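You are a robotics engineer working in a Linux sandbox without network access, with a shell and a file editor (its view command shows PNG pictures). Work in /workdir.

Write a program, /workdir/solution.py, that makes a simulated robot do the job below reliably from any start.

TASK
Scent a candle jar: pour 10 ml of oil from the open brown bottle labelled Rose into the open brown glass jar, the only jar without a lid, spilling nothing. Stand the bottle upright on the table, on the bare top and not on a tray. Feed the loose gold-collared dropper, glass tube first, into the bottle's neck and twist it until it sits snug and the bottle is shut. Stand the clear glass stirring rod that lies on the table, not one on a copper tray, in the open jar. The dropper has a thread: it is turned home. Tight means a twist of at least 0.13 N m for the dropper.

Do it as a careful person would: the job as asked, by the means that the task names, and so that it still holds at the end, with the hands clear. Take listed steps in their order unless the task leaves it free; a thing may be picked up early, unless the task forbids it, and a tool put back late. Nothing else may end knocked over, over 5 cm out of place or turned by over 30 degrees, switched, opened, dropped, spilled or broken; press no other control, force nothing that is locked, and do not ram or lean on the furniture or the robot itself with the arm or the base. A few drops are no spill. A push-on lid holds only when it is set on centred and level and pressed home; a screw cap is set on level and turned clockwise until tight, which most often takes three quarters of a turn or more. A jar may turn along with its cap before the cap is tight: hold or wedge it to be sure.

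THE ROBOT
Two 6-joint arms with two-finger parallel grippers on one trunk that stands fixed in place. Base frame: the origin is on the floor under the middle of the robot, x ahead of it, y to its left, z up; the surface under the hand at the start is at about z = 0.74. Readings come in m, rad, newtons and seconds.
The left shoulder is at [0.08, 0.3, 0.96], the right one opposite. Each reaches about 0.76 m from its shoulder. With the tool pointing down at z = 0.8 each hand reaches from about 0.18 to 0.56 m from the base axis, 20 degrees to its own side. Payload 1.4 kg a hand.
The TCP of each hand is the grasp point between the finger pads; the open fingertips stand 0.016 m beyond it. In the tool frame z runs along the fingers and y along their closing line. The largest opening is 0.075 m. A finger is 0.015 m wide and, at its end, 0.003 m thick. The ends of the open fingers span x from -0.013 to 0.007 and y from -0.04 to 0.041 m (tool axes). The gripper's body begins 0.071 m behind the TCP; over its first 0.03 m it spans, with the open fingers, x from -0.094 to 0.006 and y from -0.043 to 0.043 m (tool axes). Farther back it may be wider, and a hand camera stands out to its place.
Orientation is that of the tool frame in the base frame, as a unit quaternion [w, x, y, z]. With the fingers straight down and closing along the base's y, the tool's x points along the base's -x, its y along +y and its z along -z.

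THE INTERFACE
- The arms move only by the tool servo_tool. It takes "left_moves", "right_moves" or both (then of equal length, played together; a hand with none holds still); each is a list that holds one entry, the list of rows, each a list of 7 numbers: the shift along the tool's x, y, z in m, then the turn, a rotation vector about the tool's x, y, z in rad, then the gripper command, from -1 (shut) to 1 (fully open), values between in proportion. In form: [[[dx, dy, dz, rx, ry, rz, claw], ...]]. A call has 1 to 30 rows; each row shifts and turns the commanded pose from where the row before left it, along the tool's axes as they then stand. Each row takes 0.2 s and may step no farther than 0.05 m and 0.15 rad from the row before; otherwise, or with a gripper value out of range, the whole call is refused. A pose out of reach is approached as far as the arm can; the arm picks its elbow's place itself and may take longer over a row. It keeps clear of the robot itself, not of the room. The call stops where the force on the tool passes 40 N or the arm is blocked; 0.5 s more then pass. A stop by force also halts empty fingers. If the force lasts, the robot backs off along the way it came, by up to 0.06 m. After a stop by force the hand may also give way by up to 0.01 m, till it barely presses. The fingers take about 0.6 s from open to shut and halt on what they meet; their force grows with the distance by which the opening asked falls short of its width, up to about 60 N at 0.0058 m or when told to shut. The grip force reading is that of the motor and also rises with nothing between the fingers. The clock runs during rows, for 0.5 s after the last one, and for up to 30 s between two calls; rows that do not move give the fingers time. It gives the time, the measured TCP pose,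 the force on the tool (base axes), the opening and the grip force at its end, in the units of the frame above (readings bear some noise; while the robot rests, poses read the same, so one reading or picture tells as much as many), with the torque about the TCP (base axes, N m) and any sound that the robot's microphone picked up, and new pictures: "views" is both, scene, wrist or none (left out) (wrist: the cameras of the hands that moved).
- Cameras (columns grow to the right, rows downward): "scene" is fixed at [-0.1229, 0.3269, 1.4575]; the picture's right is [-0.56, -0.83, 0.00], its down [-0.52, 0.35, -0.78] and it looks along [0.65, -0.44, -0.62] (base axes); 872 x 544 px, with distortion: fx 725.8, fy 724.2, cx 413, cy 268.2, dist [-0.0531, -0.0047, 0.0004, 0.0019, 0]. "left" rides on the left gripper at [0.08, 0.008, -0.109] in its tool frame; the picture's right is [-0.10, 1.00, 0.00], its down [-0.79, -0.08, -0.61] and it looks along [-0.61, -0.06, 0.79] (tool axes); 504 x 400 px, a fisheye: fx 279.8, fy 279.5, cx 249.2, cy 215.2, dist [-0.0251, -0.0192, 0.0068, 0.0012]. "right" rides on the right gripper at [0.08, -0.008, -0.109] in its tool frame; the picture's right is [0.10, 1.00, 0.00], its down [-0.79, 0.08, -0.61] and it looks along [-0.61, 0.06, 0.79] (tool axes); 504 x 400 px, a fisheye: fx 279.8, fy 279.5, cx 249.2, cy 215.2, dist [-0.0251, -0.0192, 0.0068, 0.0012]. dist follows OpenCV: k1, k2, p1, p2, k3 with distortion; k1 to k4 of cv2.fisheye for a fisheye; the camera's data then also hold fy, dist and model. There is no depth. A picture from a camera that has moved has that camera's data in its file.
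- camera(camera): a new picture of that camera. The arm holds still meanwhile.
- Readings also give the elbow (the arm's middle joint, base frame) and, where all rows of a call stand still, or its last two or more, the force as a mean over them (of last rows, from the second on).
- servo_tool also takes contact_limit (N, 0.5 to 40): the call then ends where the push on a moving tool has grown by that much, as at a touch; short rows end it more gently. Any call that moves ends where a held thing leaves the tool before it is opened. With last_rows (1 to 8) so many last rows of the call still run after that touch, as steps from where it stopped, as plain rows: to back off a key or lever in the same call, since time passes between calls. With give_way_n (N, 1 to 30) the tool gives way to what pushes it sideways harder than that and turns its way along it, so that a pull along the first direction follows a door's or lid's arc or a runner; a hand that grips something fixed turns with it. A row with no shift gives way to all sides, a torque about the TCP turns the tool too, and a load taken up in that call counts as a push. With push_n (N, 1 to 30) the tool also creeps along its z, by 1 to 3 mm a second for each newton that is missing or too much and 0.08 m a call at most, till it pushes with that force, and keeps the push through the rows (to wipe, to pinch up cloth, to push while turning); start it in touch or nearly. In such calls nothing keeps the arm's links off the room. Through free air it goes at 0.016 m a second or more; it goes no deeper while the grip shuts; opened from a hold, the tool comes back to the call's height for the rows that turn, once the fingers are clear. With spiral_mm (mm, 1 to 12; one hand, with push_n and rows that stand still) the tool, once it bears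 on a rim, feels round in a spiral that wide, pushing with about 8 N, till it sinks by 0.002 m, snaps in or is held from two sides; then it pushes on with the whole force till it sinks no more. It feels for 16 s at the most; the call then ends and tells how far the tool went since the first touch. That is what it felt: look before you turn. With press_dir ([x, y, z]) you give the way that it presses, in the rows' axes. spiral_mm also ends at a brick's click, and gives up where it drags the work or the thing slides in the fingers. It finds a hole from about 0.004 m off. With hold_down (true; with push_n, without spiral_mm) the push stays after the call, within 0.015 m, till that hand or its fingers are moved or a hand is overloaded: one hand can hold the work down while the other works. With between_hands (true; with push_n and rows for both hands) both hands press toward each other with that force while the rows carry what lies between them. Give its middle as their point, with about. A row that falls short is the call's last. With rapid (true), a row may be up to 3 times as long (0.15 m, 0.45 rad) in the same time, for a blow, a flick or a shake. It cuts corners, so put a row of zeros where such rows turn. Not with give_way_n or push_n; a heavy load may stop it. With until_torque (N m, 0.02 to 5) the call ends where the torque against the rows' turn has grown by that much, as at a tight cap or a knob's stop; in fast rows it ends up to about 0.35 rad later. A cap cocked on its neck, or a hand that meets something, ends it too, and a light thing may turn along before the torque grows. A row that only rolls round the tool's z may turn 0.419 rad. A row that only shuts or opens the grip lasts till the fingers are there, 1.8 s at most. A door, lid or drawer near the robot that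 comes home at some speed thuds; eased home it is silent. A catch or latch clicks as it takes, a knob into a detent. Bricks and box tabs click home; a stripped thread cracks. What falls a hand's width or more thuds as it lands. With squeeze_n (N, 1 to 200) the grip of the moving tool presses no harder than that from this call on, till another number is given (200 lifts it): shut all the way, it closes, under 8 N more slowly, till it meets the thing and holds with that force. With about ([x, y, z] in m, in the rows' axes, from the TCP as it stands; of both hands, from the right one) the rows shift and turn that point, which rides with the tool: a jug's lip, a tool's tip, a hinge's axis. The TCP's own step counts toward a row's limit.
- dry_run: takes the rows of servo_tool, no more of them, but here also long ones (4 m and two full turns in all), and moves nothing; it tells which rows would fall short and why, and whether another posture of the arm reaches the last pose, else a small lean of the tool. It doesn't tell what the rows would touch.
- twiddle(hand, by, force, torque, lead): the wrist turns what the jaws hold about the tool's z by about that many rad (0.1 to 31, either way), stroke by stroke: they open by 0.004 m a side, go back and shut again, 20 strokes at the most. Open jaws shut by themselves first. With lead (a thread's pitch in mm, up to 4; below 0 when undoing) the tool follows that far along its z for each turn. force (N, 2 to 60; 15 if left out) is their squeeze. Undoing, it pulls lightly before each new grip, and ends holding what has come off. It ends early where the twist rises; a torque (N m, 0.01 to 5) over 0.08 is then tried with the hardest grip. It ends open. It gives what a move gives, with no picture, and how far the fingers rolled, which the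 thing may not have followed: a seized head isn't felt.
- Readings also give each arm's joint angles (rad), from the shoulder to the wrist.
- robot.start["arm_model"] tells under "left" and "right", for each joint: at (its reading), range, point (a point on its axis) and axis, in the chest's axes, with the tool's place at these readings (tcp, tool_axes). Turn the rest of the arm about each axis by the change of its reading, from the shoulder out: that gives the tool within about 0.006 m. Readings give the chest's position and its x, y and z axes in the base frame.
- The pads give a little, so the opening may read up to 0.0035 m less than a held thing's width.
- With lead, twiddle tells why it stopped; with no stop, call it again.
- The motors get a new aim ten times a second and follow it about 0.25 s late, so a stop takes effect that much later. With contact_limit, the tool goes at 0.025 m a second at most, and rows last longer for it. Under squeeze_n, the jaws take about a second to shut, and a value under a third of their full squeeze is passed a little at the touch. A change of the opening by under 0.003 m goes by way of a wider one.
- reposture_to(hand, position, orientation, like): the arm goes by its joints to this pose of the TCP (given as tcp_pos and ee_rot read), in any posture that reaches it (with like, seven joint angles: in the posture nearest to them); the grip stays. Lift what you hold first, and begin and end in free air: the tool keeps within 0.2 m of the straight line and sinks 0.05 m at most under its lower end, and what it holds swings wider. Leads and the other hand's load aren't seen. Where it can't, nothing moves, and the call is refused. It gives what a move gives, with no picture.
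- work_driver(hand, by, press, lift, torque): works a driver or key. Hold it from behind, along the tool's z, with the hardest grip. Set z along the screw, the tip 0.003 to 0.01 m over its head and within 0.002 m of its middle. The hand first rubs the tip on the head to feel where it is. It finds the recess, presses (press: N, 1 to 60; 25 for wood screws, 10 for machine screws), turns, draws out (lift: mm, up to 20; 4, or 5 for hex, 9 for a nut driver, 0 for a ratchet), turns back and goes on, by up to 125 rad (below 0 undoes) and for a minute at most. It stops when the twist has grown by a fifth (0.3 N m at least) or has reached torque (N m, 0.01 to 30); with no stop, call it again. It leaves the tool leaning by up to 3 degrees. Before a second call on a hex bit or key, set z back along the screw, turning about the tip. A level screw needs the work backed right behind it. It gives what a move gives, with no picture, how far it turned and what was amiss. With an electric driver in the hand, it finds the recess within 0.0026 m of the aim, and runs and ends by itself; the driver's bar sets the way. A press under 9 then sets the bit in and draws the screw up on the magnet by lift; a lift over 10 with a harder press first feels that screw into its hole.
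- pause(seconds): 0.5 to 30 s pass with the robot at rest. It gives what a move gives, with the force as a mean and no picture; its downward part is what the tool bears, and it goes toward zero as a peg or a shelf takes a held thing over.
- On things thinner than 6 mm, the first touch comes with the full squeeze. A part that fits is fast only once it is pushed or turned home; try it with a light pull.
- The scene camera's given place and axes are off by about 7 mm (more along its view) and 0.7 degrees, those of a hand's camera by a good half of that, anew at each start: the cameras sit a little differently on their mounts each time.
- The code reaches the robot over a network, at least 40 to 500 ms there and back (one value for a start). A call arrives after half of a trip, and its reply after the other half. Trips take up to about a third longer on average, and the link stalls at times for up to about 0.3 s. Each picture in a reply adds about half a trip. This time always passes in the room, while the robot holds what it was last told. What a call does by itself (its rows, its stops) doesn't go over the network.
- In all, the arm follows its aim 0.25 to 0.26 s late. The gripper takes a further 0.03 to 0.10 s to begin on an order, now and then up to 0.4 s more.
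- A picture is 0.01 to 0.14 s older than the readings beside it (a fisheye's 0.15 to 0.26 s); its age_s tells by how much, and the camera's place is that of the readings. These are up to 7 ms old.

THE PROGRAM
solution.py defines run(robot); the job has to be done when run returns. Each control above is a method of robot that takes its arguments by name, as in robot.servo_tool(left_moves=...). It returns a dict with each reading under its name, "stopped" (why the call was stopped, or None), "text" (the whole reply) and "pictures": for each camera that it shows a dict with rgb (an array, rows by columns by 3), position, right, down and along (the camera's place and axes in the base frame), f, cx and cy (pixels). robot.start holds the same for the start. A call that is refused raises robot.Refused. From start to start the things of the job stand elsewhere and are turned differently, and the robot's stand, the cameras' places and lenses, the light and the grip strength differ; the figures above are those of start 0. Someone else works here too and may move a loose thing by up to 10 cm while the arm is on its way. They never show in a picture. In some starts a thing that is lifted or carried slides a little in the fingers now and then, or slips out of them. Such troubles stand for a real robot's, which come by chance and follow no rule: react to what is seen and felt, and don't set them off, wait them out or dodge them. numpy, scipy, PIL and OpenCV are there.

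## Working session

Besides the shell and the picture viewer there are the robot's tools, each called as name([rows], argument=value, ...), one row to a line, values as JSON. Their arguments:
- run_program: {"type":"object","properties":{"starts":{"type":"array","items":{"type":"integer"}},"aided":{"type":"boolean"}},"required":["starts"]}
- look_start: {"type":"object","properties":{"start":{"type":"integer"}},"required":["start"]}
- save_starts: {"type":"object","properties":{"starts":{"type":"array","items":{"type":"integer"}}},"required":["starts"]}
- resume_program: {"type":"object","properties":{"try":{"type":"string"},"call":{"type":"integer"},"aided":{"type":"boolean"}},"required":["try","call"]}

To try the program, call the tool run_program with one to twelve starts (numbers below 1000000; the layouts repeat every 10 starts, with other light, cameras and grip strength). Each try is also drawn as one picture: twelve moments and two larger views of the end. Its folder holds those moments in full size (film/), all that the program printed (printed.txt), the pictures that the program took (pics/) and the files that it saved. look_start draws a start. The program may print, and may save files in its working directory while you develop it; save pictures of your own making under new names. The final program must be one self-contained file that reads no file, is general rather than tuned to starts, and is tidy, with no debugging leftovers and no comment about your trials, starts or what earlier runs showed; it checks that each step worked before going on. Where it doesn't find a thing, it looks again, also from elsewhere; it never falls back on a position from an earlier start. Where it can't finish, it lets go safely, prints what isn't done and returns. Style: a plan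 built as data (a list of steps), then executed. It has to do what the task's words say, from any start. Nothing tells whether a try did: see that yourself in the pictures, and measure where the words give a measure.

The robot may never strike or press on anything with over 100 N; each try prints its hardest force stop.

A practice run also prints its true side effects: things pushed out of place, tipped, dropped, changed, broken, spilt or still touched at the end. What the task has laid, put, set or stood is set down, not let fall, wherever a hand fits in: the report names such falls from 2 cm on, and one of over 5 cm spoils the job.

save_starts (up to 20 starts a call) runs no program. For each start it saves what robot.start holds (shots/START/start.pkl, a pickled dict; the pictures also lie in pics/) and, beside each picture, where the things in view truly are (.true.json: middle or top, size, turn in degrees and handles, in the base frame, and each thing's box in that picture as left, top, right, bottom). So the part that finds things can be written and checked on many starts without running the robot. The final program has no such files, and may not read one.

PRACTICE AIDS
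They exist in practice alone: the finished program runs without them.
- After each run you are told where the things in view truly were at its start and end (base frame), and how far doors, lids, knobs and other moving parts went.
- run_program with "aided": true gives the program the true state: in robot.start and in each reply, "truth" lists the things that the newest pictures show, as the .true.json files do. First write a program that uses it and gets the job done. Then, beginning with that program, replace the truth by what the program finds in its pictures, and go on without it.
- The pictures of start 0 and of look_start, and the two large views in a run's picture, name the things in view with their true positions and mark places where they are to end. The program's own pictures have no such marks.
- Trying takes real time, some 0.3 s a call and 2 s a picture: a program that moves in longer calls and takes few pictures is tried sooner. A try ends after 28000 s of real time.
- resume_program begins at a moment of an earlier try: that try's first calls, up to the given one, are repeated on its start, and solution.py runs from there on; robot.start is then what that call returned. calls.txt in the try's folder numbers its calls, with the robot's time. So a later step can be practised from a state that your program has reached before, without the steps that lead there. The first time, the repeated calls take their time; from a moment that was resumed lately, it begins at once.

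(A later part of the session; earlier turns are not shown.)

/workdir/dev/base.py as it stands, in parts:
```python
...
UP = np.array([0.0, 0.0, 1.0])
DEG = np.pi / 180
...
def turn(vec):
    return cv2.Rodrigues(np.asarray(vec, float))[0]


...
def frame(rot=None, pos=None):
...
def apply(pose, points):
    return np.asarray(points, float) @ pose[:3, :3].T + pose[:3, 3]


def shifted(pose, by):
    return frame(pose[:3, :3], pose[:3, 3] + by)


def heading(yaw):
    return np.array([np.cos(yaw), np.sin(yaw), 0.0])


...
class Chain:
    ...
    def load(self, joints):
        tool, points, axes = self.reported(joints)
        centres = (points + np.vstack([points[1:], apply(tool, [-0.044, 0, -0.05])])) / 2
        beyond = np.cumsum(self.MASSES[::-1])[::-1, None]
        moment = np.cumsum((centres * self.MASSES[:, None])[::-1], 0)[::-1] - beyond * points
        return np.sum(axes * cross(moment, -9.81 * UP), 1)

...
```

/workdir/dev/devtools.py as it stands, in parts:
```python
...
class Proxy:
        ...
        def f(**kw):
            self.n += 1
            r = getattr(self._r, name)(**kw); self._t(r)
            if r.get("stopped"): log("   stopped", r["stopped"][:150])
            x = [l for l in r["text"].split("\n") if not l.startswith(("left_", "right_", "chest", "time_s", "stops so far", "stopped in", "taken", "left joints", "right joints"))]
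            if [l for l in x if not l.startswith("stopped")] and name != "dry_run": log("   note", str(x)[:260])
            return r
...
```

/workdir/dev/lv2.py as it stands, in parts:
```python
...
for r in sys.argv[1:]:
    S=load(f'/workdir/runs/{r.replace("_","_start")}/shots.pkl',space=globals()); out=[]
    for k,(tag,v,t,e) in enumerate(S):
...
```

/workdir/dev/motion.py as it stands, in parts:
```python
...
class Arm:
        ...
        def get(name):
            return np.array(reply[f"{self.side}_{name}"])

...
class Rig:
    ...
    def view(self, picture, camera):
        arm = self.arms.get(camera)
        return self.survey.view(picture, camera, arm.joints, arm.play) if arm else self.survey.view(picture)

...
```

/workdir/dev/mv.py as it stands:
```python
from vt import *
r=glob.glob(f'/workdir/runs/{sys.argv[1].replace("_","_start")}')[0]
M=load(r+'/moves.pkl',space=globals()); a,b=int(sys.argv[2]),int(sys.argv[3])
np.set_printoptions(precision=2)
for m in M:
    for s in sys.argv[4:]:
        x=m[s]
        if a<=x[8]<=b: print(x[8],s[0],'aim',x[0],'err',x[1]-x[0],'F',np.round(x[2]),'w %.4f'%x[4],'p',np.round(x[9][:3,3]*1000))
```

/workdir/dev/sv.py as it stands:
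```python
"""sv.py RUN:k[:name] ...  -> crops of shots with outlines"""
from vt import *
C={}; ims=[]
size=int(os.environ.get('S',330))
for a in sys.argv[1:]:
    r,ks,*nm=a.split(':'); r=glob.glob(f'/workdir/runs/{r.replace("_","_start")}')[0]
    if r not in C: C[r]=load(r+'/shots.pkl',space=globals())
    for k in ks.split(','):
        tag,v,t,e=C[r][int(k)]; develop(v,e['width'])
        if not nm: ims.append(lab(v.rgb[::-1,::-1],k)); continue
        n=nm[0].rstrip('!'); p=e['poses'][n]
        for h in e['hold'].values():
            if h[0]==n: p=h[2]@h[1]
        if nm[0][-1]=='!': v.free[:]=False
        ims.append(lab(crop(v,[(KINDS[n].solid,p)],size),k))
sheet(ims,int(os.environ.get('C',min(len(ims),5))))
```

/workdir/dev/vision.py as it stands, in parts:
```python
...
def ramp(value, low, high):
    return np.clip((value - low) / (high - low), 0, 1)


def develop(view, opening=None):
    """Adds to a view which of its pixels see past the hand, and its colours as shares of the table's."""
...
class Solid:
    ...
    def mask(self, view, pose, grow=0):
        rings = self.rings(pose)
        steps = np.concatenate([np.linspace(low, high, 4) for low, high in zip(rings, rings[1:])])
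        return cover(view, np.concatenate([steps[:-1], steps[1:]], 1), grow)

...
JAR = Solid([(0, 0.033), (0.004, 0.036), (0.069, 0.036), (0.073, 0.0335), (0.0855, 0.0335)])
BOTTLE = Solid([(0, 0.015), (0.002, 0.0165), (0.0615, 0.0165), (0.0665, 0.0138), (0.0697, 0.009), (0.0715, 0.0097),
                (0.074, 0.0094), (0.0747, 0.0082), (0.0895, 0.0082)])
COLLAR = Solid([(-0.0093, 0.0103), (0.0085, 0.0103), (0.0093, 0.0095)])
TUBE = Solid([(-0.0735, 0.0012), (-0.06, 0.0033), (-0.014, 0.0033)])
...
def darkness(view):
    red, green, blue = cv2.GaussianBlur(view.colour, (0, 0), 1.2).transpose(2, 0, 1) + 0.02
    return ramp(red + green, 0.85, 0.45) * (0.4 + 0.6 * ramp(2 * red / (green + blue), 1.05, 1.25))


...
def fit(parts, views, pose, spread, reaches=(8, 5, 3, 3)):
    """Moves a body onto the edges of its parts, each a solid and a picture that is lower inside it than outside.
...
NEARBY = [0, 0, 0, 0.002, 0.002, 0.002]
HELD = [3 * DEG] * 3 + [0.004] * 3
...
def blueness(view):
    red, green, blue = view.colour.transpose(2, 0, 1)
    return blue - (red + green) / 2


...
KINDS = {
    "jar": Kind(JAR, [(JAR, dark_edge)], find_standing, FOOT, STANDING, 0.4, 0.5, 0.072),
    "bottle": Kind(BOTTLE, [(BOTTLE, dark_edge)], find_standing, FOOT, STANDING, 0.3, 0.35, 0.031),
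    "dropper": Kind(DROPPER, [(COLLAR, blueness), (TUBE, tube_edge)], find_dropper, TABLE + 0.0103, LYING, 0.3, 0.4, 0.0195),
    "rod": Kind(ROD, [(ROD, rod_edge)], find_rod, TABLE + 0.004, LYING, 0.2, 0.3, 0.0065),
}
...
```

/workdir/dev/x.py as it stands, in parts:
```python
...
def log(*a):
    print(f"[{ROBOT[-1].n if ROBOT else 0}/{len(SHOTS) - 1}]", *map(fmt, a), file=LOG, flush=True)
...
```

run_program(starts=[2,4,6,1], aided=true)

```text
start 2: the program ran to its end; ended at 748 s after 392 calls; force stops 0; side effects: none; picture: runs/023_start2/film.png
truly, at the start (base frame, m): dropper bottle middle [0.515, 0.23, 0.787], turned -90.0 degrees; candle jar middle [0.598, 0.195, 0.785], turned -50.0 degrees; white table top [0.58, 0.1, 0.74], turned -90.0 degrees; glass stirring rod middle [0.372, -0.031, 0.744], turned -111.0 degrees; dropper middle [0.404, 0.16, 0.751], turned -90.0 degrees; scent wheel chart middle [0.525, -0.267, 0.74], its own corners [[0.463, -0.203, 0.74], [0.461, -0.329, 0.741], [0.587, -0.331, 0.74], [0.589, -0.205, 0.74]], 100% lying open; pen middle [0.595, -0.348, 0.744], turned -4.0 degrees; scent wheel chart middle [0.518, 0.458, 0.74], its own corners [[0.581, 0.521, 0.74], [0.455, 0.521, 0.74], [0.455, 0.395, 0.74], [0.581, 0.395, 0.74]], 100% lying open; unit button middle [0.497, 0.106, 0.758], slid to -0.0 (shut 0.0, open 0.001); power button middle [0.487, 0.101, 0.758], slid to -0.0 (shut 0.0, open 0.001); copper tray middle [0.583, 0.195, 0.747], turned -89.0 degrees; pen middle [0.603, -0.384, 0.744], turned 1.0 degrees; hold button middle [0.497, 0.096, 0.758], slid to -0.0 (shut 0.0, open 0.001); probe thermometer middle [0.582, 0.104, 0.749], turned 2.0 degrees; wooden wick holder middle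 [0.579, 0.151, 0.743], turned 1.0 degrees; pen middle [0.611, -0.42, 0.744], turned 6.0 degrees
truly, at the end (base frame, m): dropper bottle middle [0.331, 0.253, 0.785], turned -98.0 degrees; candle jar middle [0.598, 0.195, 0.785], turned -50.0 degrees; white table top [0.58, 0.1, 0.74], turned -90.0 degrees; glass stirring rod middle [0.616, 0.191, 0.807], turned 168.0 degrees; dropper middle [0.331, 0.253, 0.801], turned -172.0 degrees; scent wheel chart middle [0.518, 0.458, 0.74], its own corners [[0.581, 0.521, 0.74], [0.455, 0.521, 0.74], [0.455, 0.395, 0.74], [0.581, 0.395, 0.74]], 100% lying open; scent wheel chart middle [0.525, -0.267, 0.74], its own corners [[0.463, -0.203, 0.74], [0.461, -0.329, 0.741], [0.587, -0.331, 0.74], [0.589, -0.205, 0.74]], 100% lying open; kitchen scale tare button middle [0.524, -0.615, 0.759], slid to -0.0 (shut 0.0, open 0.002); pen middle [0.603, -0.384, 0.744], turned 1.0 degrees; pen middle [0.595, -0.348, 0.744], turned -4.0 degrees; pen middle [0.611, -0.42, 0.744], turned 6.0 degrees; fragrance sheet middle [0.56, 0.589, 0.74], its own corners [[0.667, 0.534, 0.74], [0.665, 0.648, 0.74], [0.453, 0.645, 0.74], [0.455, 0.531, 0.741]], 100% lying open; kitchen scale middle [0.61, -0.56, 0.749], turned -90.0 degrees; copper tray middle [0.583, 0.195, 0.747], turned -89.0 degrees; power button middle [0.487, 0.101, 0.758], slid to -0.0 (shut 0.0, open 0.001); unit button middle [0.497, 0.106, 0.758], slid to -0.0 (shut 0.0, open 0.001)
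truly, parts that move: unit button slides from 0 (shut) to 1 (open) mm: -0 at the start, -0 to -0 on the way, -0 at the end; power button slides from 0 (shut) to 1 (open) mm: -0 at the start, -0 to -0 on the way, -0 at the end; hold button slides from 0 (shut) to 1 (open) mm: -0 at the start, -0 to -0 on the way, -0 at the end; kitchen scale tare button slides from 0 (shut) to 2 (open) mm: -0 at the start, -0 to -0 on the way, -0 at the end
While trying to pour 10 ml of oil into the jar: the oil would not fall clear into the jar.
The job is done.

start 4: the program ran to its end; ended at 723 s after 405 calls; force stops 0; side effects: none; picture: runs/023_start4/film.png
truly, at the start (base frame, m): dropper bottle middle [0.465, 0.13, 0.787], turned -90.0 degrees; candle jar middle [0.548, 0.095, 0.785], turned -50.0 degrees; white table top [0.53, 0.0, 0.74], turned -90.0 degrees; glass stirring rod middle [0.374, -0.172, 0.744], turned -115.0 degrees; scent wheel chart middle [0.468, 0.358, 0.74], its own corners [[0.531, 0.421, 0.74], [0.405, 0.421, 0.74], [0.405, 0.295, 0.74], [0.531, 0.295, 0.74]], 100% lying open; scent wheel chart middle [0.475, -0.367, 0.74], its own corners [[0.413, -0.303, 0.74], [0.411, -0.429, 0.741], [0.537, -0.431, 0.74], [0.539, -0.305, 0.74]], 100% lying open; fragrance sheet middle [0.539, -0.231, 0.74], its own corners [[0.645, -0.287, 0.74], [0.644, -0.173, 0.74], [0.432, -0.175, 0.74], [0.433, -0.289, 0.74]], 100% lying open; pen middle [0.545, -0.448, 0.744], turned -4.0 degrees; fragrance sheet middle [0.51, 0.489, 0.74], its own corners [[0.617, 0.434, 0.74], [0.615, 0.548, 0.74], [0.403, 0.545, 0.74], [0.405, 0.431, 0.741]], 100% lying open; pen middle [0.553, -0.484, 0.744], turned 1.0 degrees; dropper middle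 [0.354, 0.06, 0.751], turned -90.0 degrees; copper tray middle [0.533, 0.095, 0.747], turned -89.0 degrees; instruction card middle [0.54, -0.09, 0.74], turned -91.0 degrees; pen middle [0.561, -0.52, 0.744], turned 6.0 degrees; wooden wick holder middle [0.529, 0.051, 0.743], turned 1.0 degrees; hold button middle [0.447, -0.004, 0.758], slid to -0.0 (shut 0.0, open 0.001)
truly, at the end (base frame, m): dropper bottle middle [0.393, 0.215, 0.785], turned -109.0 degrees; candle jar middle [0.548, 0.095, 0.785], turned -50.0 degrees; white table top [0.53, 0.0, 0.74], turned -90.0 degrees; glass stirring rod middle [0.562, 0.108, 0.807], turned -140.0 degrees; dropper middle [0.393, 0.215, 0.801], turned 172.0 degrees; scent wheel chart middle [0.468, 0.358, 0.74], its own corners [[0.531, 0.421, 0.74], [0.405, 0.421, 0.74], [0.405, 0.295, 0.74], [0.531, 0.295, 0.74]], 100% lying open; scent wheel chart middle [0.475, -0.367, 0.74], its own corners [[0.413, -0.303, 0.74], [0.411, -0.429, 0.741], [0.537, -0.431, 0.74], [0.539, -0.305, 0.74]], 100% lying open; fragrance sheet middle [0.51, 0.489, 0.74], its own corners [[0.617, 0.434, 0.74], [0.615, 0.548, 0.74], [0.403, 0.545, 0.74], [0.405, 0.431, 0.741]], 100% lying open; pen middle [0.545, -0.448, 0.744], turned -4.0 degrees; pen middle [0.553, -0.484, 0.744], turned 1.0 degrees; pen middle [0.561, -0.52, 0.744], turned 6.0 degrees; fragrance sheet middle [0.539, -0.231, 0.74], its own corners [[0.645, -0.287, 0.74], [0.644, -0.173, 0.74], [0.432, -0.175, 0.74], [0.433, -0.289, 0.74]], 100% lying open; instruction card middle [0.525, 0.625, 0.74], turned -88.0 degrees; kitchen scale tare button middle [0.474, -0.715, 0.759], slid to -0.0 (shut 0.0, open 0.002); kitchen scale middle [0.56, -0.66, 0.749], turned -90.0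 degrees; probe thermometer middle [0.521, 0.736, 0.749], turned -1.0 degrees
truly, parts that move: hold button slides from 0 (shut) to 1 (open) mm: -0 at the start, -0 to -0 on the way, -0 at the end; ink pad's lid turns from 0 (shut) to 180 (open) degrees: 180 at the start, 180 to 180 on the way, 180 at the end; unit button slides from 0 (shut) to 1 (open) mm: -0 at the start, -0 to -0 on the way, -0 at the end; power button slides from 0 (shut) to 1 (open) mm: -0 at the start, -0 to -0 on the way, -0 at the end; kitchen scale tare button slides from 0 (shut) to 2 (open) mm: -0 at the start, -0 to -0 on the way, -0 at the end
While trying to feed the dropper into the bottle and twist it tight: the tube does not go into the bottle.
The job is done.

start 6: the program ran to its end; ended at 702 s after 388 calls; force stops 0; side effects: none; picture: runs/023_start6/film.png
truly, at the start (base frame, m): dropper bottle middle [0.465, 0.13, 0.787], turned -90.0 degrees; candle jar middle [0.548, 0.095, 0.785], turned -50.0 degrees; white table top [0.53, 0.0, 0.74], turned -90.0 degrees; glass stirring rod middle [0.271, -0.198, 0.744], turned 156.0 degrees; scent wheel chart middle [0.468, 0.358, 0.74], its own corners [[0.531, 0.421, 0.74], [0.405, 0.421, 0.74], [0.405, 0.295, 0.74], [0.531, 0.295, 0.74]], 100% lying open; scent wheel chart middle [0.475, -0.367, 0.74], its own corners [[0.413, -0.303, 0.74], [0.411, -0.429, 0.741], [0.537, -0.431, 0.74], [0.539, -0.305, 0.74]], 100% lying open; fragrance sheet middle [0.539, -0.231, 0.74], its own corners [[0.645, -0.287, 0.74], [0.644, -0.173, 0.74], [0.432, -0.175, 0.74], [0.433, -0.289, 0.74]], 100% lying open; pen middle [0.545, -0.448, 0.744], turned -4.0 degrees; fragrance sheet middle [0.51,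 0.489, 0.74], its own corners [[0.617, 0.434, 0.74], [0.615, 0.548, 0.74], [0.403, 0.545, 0.74], [0.405, 0.431, 0.741]], 100% lying open; pen middle [0.553, -0.484, 0.744], turned 1.0 degrees; dropper middle [0.354, 0.06, 0.751], turned -90.0 degrees; copper tray middle [0.533, 0.095, 0.747], turned -89.0 degrees; instruction card middle [0.54, -0.09, 0.74], turned -91.0 degrees; pen middle [0.561, -0.52, 0.744], turned 6.0 degrees; wooden wick holder middle [0.529, 0.051, 0.743], turned 1.0 degrees; unit button middle [0.447, 0.006, 0.758], slid to -0.0 (shut 0.0, open 0.001)
truly, at the end (base frame, m): dropper bottle middle [0.388, 0.236, 0.785], turned -92.0 degrees; candle jar middle [0.549, 0.095, 0.785], turned -50.0 degrees; white table top [0.53, 0.0, 0.74], turned -90.0 degrees; glass stirring rod middle [0.563, 0.109, 0.807], turned -142.0 degrees; dropper middle [0.388, 0.236, 0.801], turned -176.0 degrees; scent wheel chart middle [0.468, 0.358, 0.74], its own corners [[0.531, 0.421, 0.74], [0.405, 0.421, 0.74], [0.405, 0.295, 0.74], [0.531, 0.295, 0.74]], 100% lying open; scent wheel chart middle [0.475, -0.367, 0.74], its own corners [[0.413, -0.303, 0.74], [0.411, -0.429, 0.741], [0.537, -0.431, 0.74], [0.539, -0.305, 0.74]], 100% lying open; fragrance sheet middle [0.51, 0.489, 0.74], its own corners [[0.617, 0.434, 0.74], [0.615, 0.548, 0.74], [0.403, 0.545, 0.74], [0.405, 0.431, 0.741]], 100% lying open; pen middle [0.545, -0.448, 0.744], turned -4.0 degrees; pen middle [0.553, -0.484, 0.744], turned 1.0 degrees; pen middle [0.561, -0.52, 0.744], turned 6.0 degrees; instruction card middle [0.525, 0.625, 0.74], turned -88.0 degrees; fragrance sheet middle [0.539, -0.231, 0.74], its own corners [[0.645, -0.287, 0.74], [0.644, -0.173, 0.74], [0.432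, -0.175, 0.74], [0.433, -0.289, 0.74]], 100% lying open; kitchen scale tare button middle [0.474, -0.715, 0.759], slid to -0.0 (shut 0.0, open 0.002); probe thermometer middle [0.521, 0.736, 0.749], turned -1.0 degrees; kitchen scale middle [0.56, -0.66, 0.749], turned -90.0 degrees
truly, parts that move: unit button slides from 0 (shut) to 1 (open) mm: -0 at the start, -0 to -0 on the way, -0 at the end; ink pad's lid turns from 0 (shut) to 180 (open) degrees: 180 at the start, 180 to 180 on the way, 180 at the end; power button slides from 0 (shut) to 1 (open) mm: -0 at the start, -0 to -0 on the way, -0 at the end; hold button slides from 0 (shut) to 1 (open) mm: -0 at the start, -0 to -0 on the way, -0 at the end; kitchen scale tare button slides from 0 (shut) to 2 (open) mm: -0 at the start, -0 to -0 on the way, -0 at the end
While trying to feed the dropper into the bottle and twist it tight: the tube does not go into the bottle.
The job is done.

start 1: the program ran to its end; ended at 696 s after 338 calls; force stops 0; side effects: none; picture: runs/023_start1/film.png
truly, at the start (base frame, m): dropper bottle middle [0.466, 0.192, 0.787], turned -90.0 degrees; candle jar middle [0.548, 0.195, 0.785], turned -50.0 degrees; white table top [0.53, 0.1, 0.74], turned -90.0 degrees; glass stirring rod middle [0.379, -0.063, 0.744], turned -123.0 degrees; scent wheel chart middle [0.475, -0.267, 0.74], its own corners [[0.413, -0.203, 0.74], [0.411, -0.329, 0.741], [0.537, -0.331, 0.74], [0.539, -0.205, 0.74]], 100% lying open; dropper middle [0.354, 0.16, 0.751], turned -90.0 degrees; pen middle [0.545, -0.348, 0.744], turned -4.0 degrees; copper tray middle [0.533, 0.195, 0.747], turned -89.0 degrees; pen middle [0.553, -0.384, 0.744], turned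 1.0 degrees; scent wheel chart middle [0.468, 0.458, 0.74], its own corners [[0.531, 0.521, 0.74], [0.405, 0.521, 0.74], [0.405, 0.395, 0.74], [0.531, 0.395, 0.74]], 100% lying open; unit button middle [0.447, 0.106, 0.758], slid to -0.0 (shut 0.0, open 0.001); power button middle [0.437, 0.101, 0.758], slid to -0.0 (shut 0.0, open 0.001); pen middle [0.561, -0.42, 0.744], turned 6.0 degrees; wooden wick holder middle [0.529, 0.151, 0.743], turned 1.0 degrees; hold button middle [0.447, 0.096, 0.758], slid to -0.0 (shut 0.0, open 0.001); probe thermometer middle [0.532, 0.104, 0.749], turned 2.0 degrees
truly, at the end (base frame, m): dropper bottle middle [0.374, 0.258, 0.785], turned -100.0 degrees; candle jar middle [0.55, 0.194, 0.785], turned -50.0 degrees; white table top [0.53, 0.1, 0.74], turned -90.0 degrees; glass stirring rod middle [0.568, 0.196, 0.807], turned -171.0 degrees; dropper middle [0.374, 0.258, 0.801], turned 180.0 degrees; scent wheel chart middle [0.468, 0.458, 0.74], its own corners [[0.531, 0.521, 0.74], [0.405, 0.521, 0.74], [0.405, 0.395, 0.74], [0.531, 0.395, 0.74]], 100% lying open; scent wheel chart middle [0.475, -0.267, 0.74], its own corners [[0.413, -0.203, 0.74], [0.411, -0.329, 0.741], [0.537, -0.331, 0.74], [0.539, -0.205, 0.74]], 100% lying open; pen middle [0.553, -0.384, 0.744], turned 1.0 degrees; pen middle [0.545, -0.348, 0.744], turned -4.0 degrees; pen middle [0.561, -0.42, 0.744], turned 6.0 degrees; fragrance sheet middle [0.51, 0.589, 0.74], its own corners [[0.617, 0.534, 0.74], [0.615, 0.648, 0.74], [0.403, 0.645, 0.74], [0.405, 0.531, 0.741]], 100% lying open; kitchen scale middle [0.56, -0.56, 0.749], turned -90.0 degrees; copper tray middle [0.533, 0.195, 0.747], turned -89.0 degrees; unit button middle [0.447,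 0.106, 0.758], slid to -0.0 (shut 0.0, open 0.001); power button middle [0.437, 0.101, 0.758], slid to -0.0 (shut 0.0, open 0.001); hold button middle [0.447, 0.096, 0.758], slid to -0.0 (shut 0.0, open 0.001)
truly, parts that move: unit button slides from 0 (shut) to 1 (open) mm: -0 at the start, -0 to -0 on the way, -0 at the end; power button slides from 0 (shut) to 1 (open) mm: -0 at the start, -0 to -0 on the way, -0 at the end; hold button slides from 0 (shut) to 1 (open) mm: -0 at the start, -0 to -0 on the way, -0 at the end
The job is done.
```

```bash
cd /workdir/runs; cat > ../dev/sm.sh <<'E'
#!/bin/bash
for d in /workdir/runs/$1_start*; do echo ${d##*start} $(grep -h "poured\|\] tilt\|felt\|twists\|rod_in_jar\|\] dry" $d/log.txt | awk '{ if ($2=="tilt") printf "(%s) ", $4; else if ($2=="poured") {printf "%s ", $3; if ($3==0) printf "of %s ", $5} else if ($2=="dry") printf "d%.0f/%.2f ", 1000*$3,$4; else if ($2=="twists") printf "tw %s %s ", $(NF-1), $NF; else printf "%s %s ", $2, $3}'); done
E
chmod +x ../dev/sm.sh; ../dev/sm.sh 023; for s in 4 6; do grep -B9 -A12 TROUBLE 023_start$s/log.txt | grep -v "guess\|CHECK" | cut -c1-130; echo; done
```

```text
1 0 of 21 d17/0.49 (91.55) 7.06 d17/0.49 (93.18) 9.932 felt 0.08793 tw ] 417.6 rod_in_jar 0.04689
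2 0 of 21 d16/0.49 (91.74) 7.778 d15/0.34 7.778 d13/0.57 (93.06) 8.256 d11/0.43 (93.78) 9.094 d11/0.58 (94.46) 9.932 felt 0.08747 tw ] 374.4 rod_in_jar 0.04709
4 0 of 21.24 d15/0.54 (91.38) 7.299 d14/0.57 (93.14) 9.453 d14/0.49 (93.37) 10.17 felt 0.08676 tw ] 417.6 rod_in_jar 0.03944
6 0 of 21.24 d15/0.57 (91.09) 7.179 d15/0.57 (92.75) 9.333 d16/0.52 (93.2) 10.05 felt 0.08701 tw 0.385] 374.4 rod_in_jar 0.03928
[179/23] confirm bottle [ 0.4 -1.7 -0.4] 0.7065
[179/23] regard dropper 0.8061 [ 1.6  0.2 -0.3] [-2.4 -0.3  5.5]
[179/23] tip [ -5.1  -5.  127.8] TRUE [ -1.  -1. 199.] 6 -176 B 0 -96
[192/25] confirm bottle [-2.   1.3  0.7] 0.7245
[192/25] regard dropper 0.6023 [-1.4  0.  -1.9] [-0.02  -0.135  0.056]
[192/25] tip [ 0.7 -3.4 95.1] TRUE [  1.  -3. 165.] 1 -175 B 0 -96
[199/27] confirm bottle [0.057 0.05  0.154] 0.7701
[199/27] regard dropper 0.5962 [-0.145 -0.491  0.477] [-0.469 -0.008  1.329]
[199/27] tip [-0.8 -1.1 94.8] TRUE [  0.   1. 165.] 0 -176 B 0 -96
[214/27] TROUBLE the tube does not go into the bottle
[225/29] locate jar [[-0.    -0.     1.   ] [ 0.523  0.099  0.742]] 0.801
[225/29] locate bottle [[-0.    -0.     1.   ] [ 0.367  0.219  0.741]] 0.9231
[231/31] confirm bottle [ 0.885 -0.394 -0.426] 0.6515
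[231/31] regard dropper 0.8071 [-1.466  0.508 -1.014] [ 0.6  0.2 -1.6]
[231/31] tip [  2.7  -2.  125.7] TRUE [  2.  -3. 195.] 1 -177 B 0 -96
[244/33] confirm bottle [ 0.567 -0.907 -0.349] 0.7586
[244/33] regard dropper 0.5833 [ 2.2 -0.5 -0.6] [ 0.8  0.  -2. ]

[179/23] confirm bottle [-0.146  1.105 -0.231] 0.8203
[179/23] regard dropper 0.754 [ 2.   0.1 -1. ] [-2.5  1.8  5.7]
[179/23] tip [ -0.1 -11.4 129.2] TRUE [  1.  -6. 201.] 6 -175 B 0 -91
[192/25] confirm bottle [0.184 0.055 0.094] 0.845
[192/25] regard dropper 0.5871 [-0.9 -0.2 -2. ] [ 1.4 -0.6 -3.5]
[192/25] tip [ 0.7  2.2 94.7] TRUE [  0.  -1. 166.] 0 -176 B 0 -91
[199/27] confirm bottle [-0.255  0.128  0.061] 0.8309
[199/27] regard dropper 0.5665 [1.456 0.094 0.687] [ 0.167 -0.058 -0.371]
[199/27] tip [ 0.6  0.4 94.2] TRUE [  1.   0. 167.] 4 -176 B 0 -91
[206/27] TROUBLE the tube does not go into the bottle
[217/29] locate jar [[-0.    -0.     1.   ] [ 0.555  0.099  0.742]] 0.8201
[217/29] locate bottle [[ 0.    -0.     1.   ] [ 0.391  0.24   0.741]] 0.9365
[223/31] confirm bottle [ 0.239  0.008 -0.571] 0.7867
[223/31] regard dropper 0.7513 [-2.3  0.6 -1. ] [-0.8 -0.3  1.9]
[223/31] tip [ -2.1  -6.8 126.3] TRUE [ -1.  -5. 196.] 5 -176 B 0 -91
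[236/33] confirm bottle [ 0.802 -0.389 -0.269] 0.8315
[236/33] regard dropper 0.5226 [ 1.19  -0.408  0.42 ] [ 0.7 -0.1 -1.5]
```

```bash
cd /workdir/dev; export OMP_NUM_THREADS=1; sed -i "s/'aim',x\[0\],'err',x\[1\]-x\[0\]/'aim',np.round(1000*x[0]).astype(int),'err',np.round(1000*(x[1]-x[0])).astype(int)/" mv.py; python3 mv.py 023_6 197 207 right; python3 mv.py 023_4 199 214 right; python3 - <<'E'
from vt import *
for s in (1,6):
    S=load(f'/workdir/runs/023_start{s}/shots.pkl',space=globals()); last=None
    for k,(tag,v,t,e) in enumerate(S):
        c=t['candle jar']['centre']
        if c!=last: print(s,k,tag,c); last=c
E
```

```text
197 r aim [ 957  770 1457 -166 1335  -73] err [ -2 -11  -1   9  -1   4] F [-0. -0.  2.] w 0.0194 p [392. 236. 913.]
200 r aim [ 958  775 1460 -171 1337  -74] err [ -1 -16  -3   9  -1   5] F [-0. -1.  1.] w 0.0194 p [391. 237. 913.]
201 r aim [ 957  779 1463 -172 1338  -75] err [  1 -16   2   5   5   6] F [-2. -2.  2.] w 0.0194 p [390. 236. 909.]
202 r aim [ 955  795 1470 -194 1332  -76] err [  4 -24  -4  -5   6   4] F [-1. -1.  3.] w 0.0194 p [392. 239. 909.]
203 r aim [ 952  801 1475 -186 1331  -75] err [  3 -15  -5 -16   3   3] F [0. 1. 1.] w 0.0194 p [390. 238. 899.]
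204 r aim [ 950  795 1477 -177 1332  -73] err [  6 -10   0  -9   4   2] F [-1. -0.  0.] w 0.0194 p [388. 235. 893.]
205 r aim [ 948  789 1474 -179 1333  -72] err [ 6 -4  3 -5  8  3] F [ 1.  3. -1.] w 0.0194 p [389. 234. 893.]
206 r aim [ 946  783 1470 -183 1330  -71] err [7 2 5 1 6 1] F [-3. -1. -0.] w 0.0194 p [389. 234. 892.]
207 r aim [ 946  783 1470 -183 1330  -71] err [6 2 5 2 6 1] F [-2. -1. -1.] w 0.0194 p [389. 234. 892.]
200 r aim [ 976  641 1764 -594 1353  -61] err [  0 -11  -9  15   7  -4] F [0. 0. 2.] w 0.0191 p [366. 214. 909.]
201 r aim [ 974  644 1771 -607 1348  -58] err [  1 -12  -8  13   3  -7] F [-0.  0.  2.] w 0.0191 p [365. 215. 907.]
202 r aim [ 972  645 1771 -608 1349  -54] err [  1 -13  -7  13  -1 -11] F [-2. -1.  2.] w 0.0191 p [365. 215. 907.]
203 r aim [ 970  646 1771 -609 1352  -50] err [ 2 -9 -6 11  1 -6] F [-2. -2.  1.] w 0.0191 p [365. 214. 904.]
204 r aim [ 969  643 1770 -607 1353  -53] err [ 3 -5 -5  6  0 -5] F [-2. -2.  1.] w 0.0191 p [366. 215. 905.]
205 r aim [ 968  657 1778 -630 1353  -56] err [  2 -10 -12  13  -2   0] F [-1.  0.  2.] w 0.0191 p [367. 215. 902.]
206 r aim [ 968  661 1784 -636 1355  -58] err [  1 -12  -8   8  -2   0] F [-0.  0.  1.] w 0.0191 p [367. 214. 899.]
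207 r aim [ 969  664 1781 -633 1356  -60] err [ 1 -9 -7  7  0  1] F [-2. -2.  1.] w 0.0191 p [367. 213. 896.]
208 r aim [ 970  662 1780 -631 1355  -61] err [ 0 -8 -3  4 -3  1] F [-3. -3.  0.] w 0.0191 p [366. 213. 895.]
209 r aim [ 971  659 1777 -629 1356  -62] err [ 1 -5 -2  6 -1  2] F [-2. -2.  0.] w 0.0191 p [366. 213. 895.]
210 r aim [ 973  700 1789 -688 1356  -62] err [  0 -14 -10  15   1   0] F [-0. -1.  2.] w 0.0191 p [369. 215. 885.]
211 r aim [ 974  707 1796 -696 1354  -61] err [ -2  -6 -10   5  -1   0] F [-1. -1.  2.] w 0.0191 p [368. 214. 878.]
212 r aim [ 976  702 1798 -690 1354  -60] err [ -1  -1 -11  -2   2   0] F [1. 0. 1.] w 0.0191 p [368. 214. 878.]
213 r aim [ 977  698 1800 -683 1353  -59] err [ 0  2 -5  1  5 -1] F [ 2.  2. -0.] w 0.0191 p [366. 212. 873.]
214 r aim [ 976  693 1795 -684 1350  -58] err [-2  6 -1  2  1 -4] F [-0.  1. -0.] w 0.0191 p [365. 212. 873.]
1 0  [0.548, 0.195, 0.785]
1 32  [0.55, 0.194, 0.785]
6 0  [0.548, 0.095, 0.785]
6 44  [0.549, 0.095, 0.785]
```

```bash
cd /workdir/dev; export OMP_NUM_THREADS=1; C=6 S=250 python3 sv.py 023_6:22,23,24,25,26,27:dropper 023_4:22,23,24,25,26,27:dropper; cp /tmp/m0.png /tmp/m1.png; C=3 python3 sv.py 023_6:23,26,27; python3 - <<'E'
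import cv2,numpy as np
a=cv2.imread('/tmp/m1.png'); b=cv2.imread('/tmp/m0.png')[:,:a.shape[1]]
cv2.imwrite('/tmp/m1.png',np.vstack([a,b]))
E
```

```text
(no output)
```

View /tmp/m1.png

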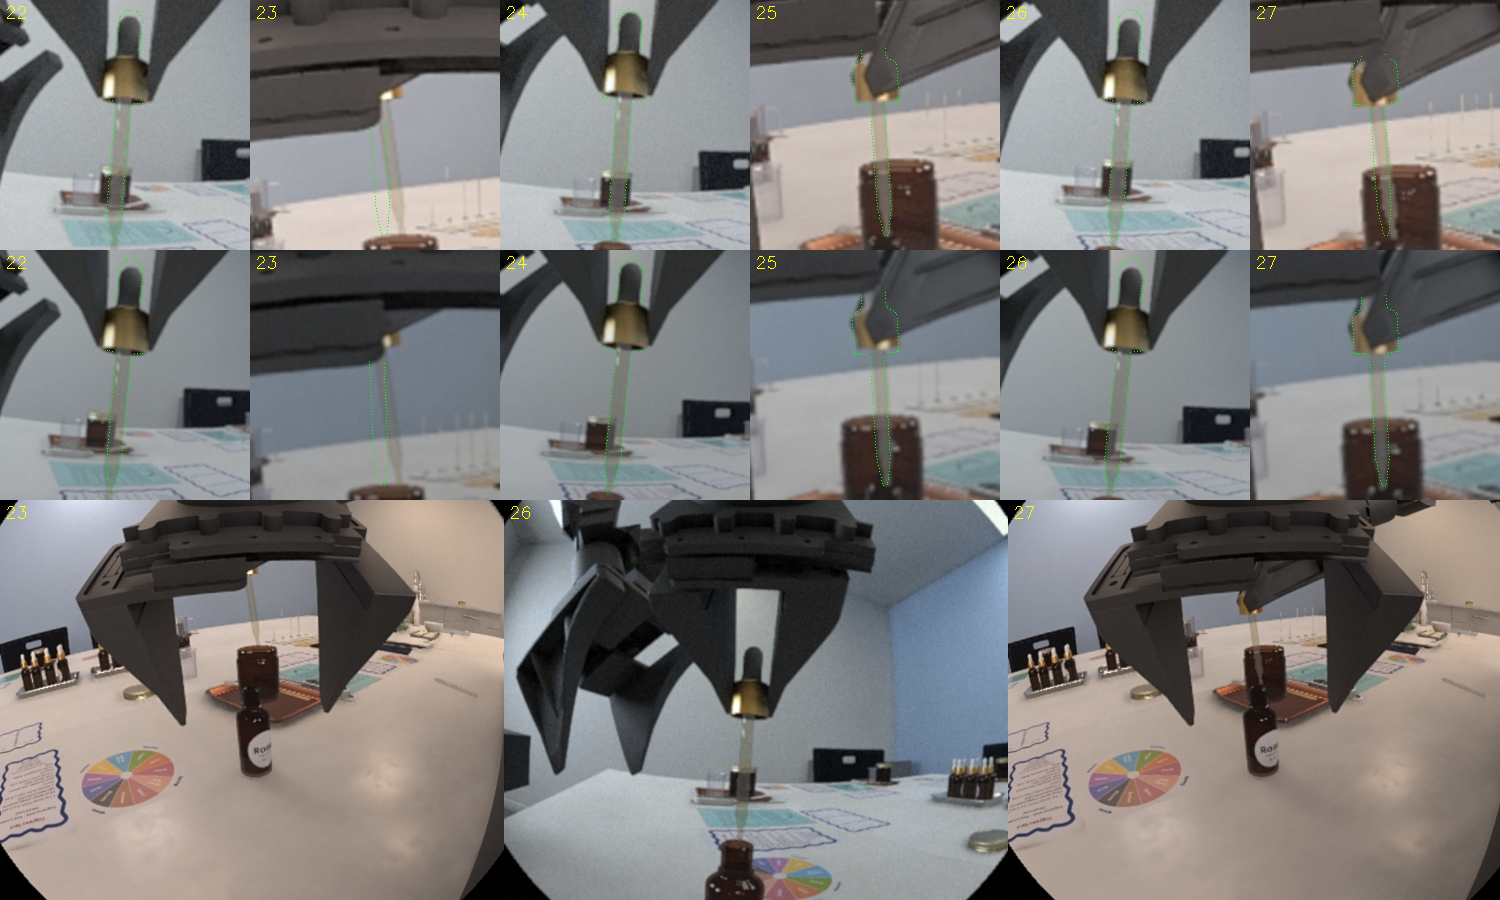

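```bash
cd /workdir/dev; export OMP_NUM_THREADS=1; cat > a18.py <<'E'
from vt import *
def te2(view):
    light = view.colour.mean(-1)
    ground = cv2.morphologyEx(light, cv2.MORPH_OPEN, np.ones((1, 21)))
    return view.colour[..., 2] + 2 * blueness(view) - 3 * (light - ground) * ramp(ground, 0.35, 0.25)
for r in sys.argv[1:]:
    S=load(f'/workdir/runs/{r.replace("_","_start")}/shots.pkl',space=globals())
    for k,(tag,v,t,e) in enumerate(S):
        h=e['hold']['right']
        if tag=='sight' and h[0]=='dropper':
            vs=[develop(S[i][1],S[i][3]['width']) for i in (k-1,k)]
            for v,p in zip(vs,e['vp']): v.pose=p
            o=[]
            for te in (tube_edge,te2):
                P,g=max((fit([(COLLAR,blueness),(TUBE,te)],vs,h[2]@frame(turn([0,s,0]))@h[1],HELD) for s in (0,.12,-.12)),key=lambda f:f[1])
                o.append('%.2f t%.1f tip %s mid %s'%(g,np.arccos(P[2,2])/DEG,np.round(1000*(apply(P,-0.0735*UP)-e['poses']['bottle'][:3,3]),1),np.round(1000*(apply(P,-0.021*UP)-e['poses']['bottle'][:3,3])[:2])))
            print(r,k,' | '.join(o),'TRUE',t['dropper'].get('tilt'),np.round(1000*(np.array(t['dropper']['centre'])-t['dropper bottle']['centre'])[:2]))
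E
python3 a18.py 023_6 023_4 023_1 022_5
```

```text
023_6 23 0.75 t6.0 tip [ -0.2 -10.3 128.9] mid [ 0. -5.] | 0.84 t5.6 tip [ -0.2 -10.2 128.9] mid [ 0. -5.] TRUE 6 [ 1. -6.]
023_6 25 0.55 t3.7 tip [ 0.9  2.4 94.5] mid [ 0. -1.] | 0.78 t0.4 tip [-0.2 -1.3 94.2] mid [ 0. -1.] TRUE 0 [ 0. -1.]
023_6 27 0.55 t0.5 tip [ 0.1 -0.2 95.1] mid [0. 0.] | 0.76 t3.7 tip [-0.7 -3.4 95.5] mid [ 0. -0.] TRUE 4 [1. 0.]
023_6 31 0.75 t2.5 tip [ -1.8  -6.8 125.7] mid [-1. -5.] | 0.83 t3.6 tip [ -2.1  -7.6 126. ] mid [-0. -5.] TRUE 5 [-1. -5.]
023_6 33 0.52 t1.8 tip [ 0.4  2.1 92. ] mid [0. 1.] | 0.75 t1.9 tip [-0.7 -1.5 92.1] mid [-0.  0.] TRUE 2 [-1.  0.]
023_6 35 0.56 t0.0 tip [ 0.8 -0.  95.3] mid [1. 0.] | 0.77 t3.6 tip [-0.2 -3.6 95.6] mid [ 1. -0.] TRUE 4 [0. 0.]
023_4 23 0.81 t5.7 tip [ -4.7  -6.7 127.4] mid [-3. -2.] | 0.81 t5.7 tip [ -4.7  -6.7 127.4] mid [-3. -2.] TRUE 6 [-1. -1.]
023_4 25 0.59 t1.8 tip [-0.7 -0.1 95.5] mid [-1. -2.] | 0.72 t0.5 tip [-1.2 -1.7 95.5] mid [-1. -2.] TRUE 1 [ 1. -3.]
023_4 27 0.60 t1.4 tip [-0.8 -1.  94.9] mid [-0.  0.] | 0.73 t0.4 tip [-0.3  0.7 94.8] mid [-0.  0.] TRUE 0 [0. 1.]
023_4 31 0.81 t1.3 tip [  3.6  -2.4 125.3] mid [ 3. -4.] | 0.81 t1.4 tip [  3.6  -2.4 125.2] mid [ 3. -4.] TRUE 1 [ 2. -3.]
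023_4 33 0.58 t1.5 tip [ 0.1  0.7 93.2] mid [-0. -1.] | 0.73 t0.4 tip [-0.3 -0.5 93.3] mid [-0. -1.] TRUE 0 [0. 0.]
023_4 35 0.59 t2.8 tip [-0.9 -2.4 96. ] mid [-0.  0.] | 0.71 t2.1 tip [-0.8 -1.9 95.9] mid [-0. -0.] TRUE 2 [0. 0.]
023_1 21 0.77 t5.3 tip [ -6.4  -6.9 130.7] mid [-5. -2.] | 0.75 t5.2 tip [ -6.4  -6.9 130.7] mid [-5. -2.] TRUE 5 [-3. -4.]
023_1 23 0.73 t0.9 tip [ 0.8  1.1 97.1] mid [0. 0.] | 0.73 t0.9 tip [ 0.8  1.1 97. ] mid [0. 0.] TRUE 1 [1. 0.]
022_5 23 0.65 t9.0 tip [ -3.4 -16.5 110.3] mid [-0. -9.] | 0.73 t9.3 tip [ -3.4 -16.7 110.4] mid [-0. -9.] TRUE 9 [  1. -11.]
022_5 25 0.58 t3.9 tip [ 2.   3.9 94.8] mid [1. 1.] | 0.71 t0.6 tip [ 1.1  0.8 94.5] mid [1. 0.] TRUE 0 [1. 0.]
022_5 27 0.57 t4.6 tip [-1.9 -3.6 95.4] mid [-0.  0.] | 0.71 t3.1 tip [-1.5 -2.1 95.2] mid [-0.  0.] TRUE 3 [0. 0.]
022_5 29 0.57 t2.8 tip [ 1.6  1.7 96. ] mid [ 0. -1.] | 0.70 t1.7 tip [ 1.2  0.7 95.9] mid [ 0. -1.] TRUE 1 [ 0. -1.]
022_5 31 0.56 t2.4 tip [ 0.6  3.  96.1] mid [0. 1.] | 0.72 t1.8 tip [-0.7 -1.  96. ] mid [0. 0.] TRUE 2 [0. 1.]
022_5 33 0.57 t1.0 tip [ 0.8 -0.3 94.3] mid [1. 1.] | 0.73 t3.8 tip [-0.1 -3.1 94.4] mid [1. 0.] TRUE 4 [1. 0.]
```

```bash
cd /workdir/dev; export OMP_NUM_THREADS=1; cat > a19.py <<'E'
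from vt import *
def filled(v,p):
    m=JAR.mask(v,p)&v.free&~BOTTLE.mask(v,B,2); ring=JAR.mask(v,p,8)&~JAR.mask(v,p,2)&v.free&~BOTTLE.mask(v,B,2)
    d=darkness(v); return d[m].mean()-d[ring].mean() if m.any() else -1
for r in sys.argv[1:]:
    S=load(f'/workdir/runs/{r.replace("_","_start")}/shots.pkl',space=globals())
    for k,(tag,v,t,e) in enumerate(S):
        h=e['hold']['left']
        if h[0]=='bottle' and v.side=='left' and (h[2]@h[1])[2,2]<0.7:
            develop(v,e['width']); p=e['poses']['jar']; B=h[2]@h[1]
            f0=fit(KINDS['jar'].parts,[v],p,NEARBY)[1]
            v.free&=~BOTTLE.mask(v,B,2)
            print(r,k,'%.2f %.2f'%(f0,fit(KINDS['jar'].parts,[v],p,NEARBY)[1]),np.round([fit(KINDS['jar'].parts,[v],shifted(p,d*heading(a)),NEARBY)[1] for d in (0.02,0.04) for a in np.arange(0,6.2,1.047)],2))
E
python3 a19.py 023_6 023_2 023_1; C=3 S=400 python3 sv.py 023_2:6,8:jar 023_6:6:jar
```

```text
023_6 6 0.57 0.81 [0.16 0.13 0.2  0.3  0.03 0.05 0.09 0.2  0.18 0.05 0.02 0.  ]
023_6 8 0.57 0.78 [0.13 0.13 0.18 0.19 0.05 0.   0.06 0.27 0.18 0.04 0.02 0.  ]
023_6 10 0.52 0.82 [0.17 0.1  0.17 0.22 0.03 0.17 0.11 0.28 0.19 0.06 0.02 0.  ]
023_2 6 0.49 0.71 [0.24 0.11 0.2  0.13 0.13 0.   0.46 0.44 0.43 0.08 0.06 0.  ]
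023_2 8 0.34 0.53 [0.17 0.11 0.14 0.16 0.11 0.   0.4  0.46 0.4  0.08 0.04 0.  ]
023_2 11 0.57 0.59 [0.22 0.09 0.14 0.08 0.11 0.   0.15 0.43 0.46 0.03 0.04 0.  ]
023_2 13 0.43 0.70 [0.   0.19 0.07 0.21 0.2  0.   0.   0.22 0.22 0.07 0.04 0.  ]
023_2 15 0.58 0.51 [0.24 0.22 0.12 0.22 0.18 0.   0.   0.2  0.25 0.05 0.03 0.25]
023_1 6 0.49 0.76 [0.28 0.11 0.11 0.18 0.1  0.   0.23 0.38 0.26 0.05 0.02 0.  ]
023_1 8 0.49 0.71 [0.3  0.11 0.11 0.17 0.06 0.   0.31 0.43 0.4  0.07 0.08 0.  ]
```

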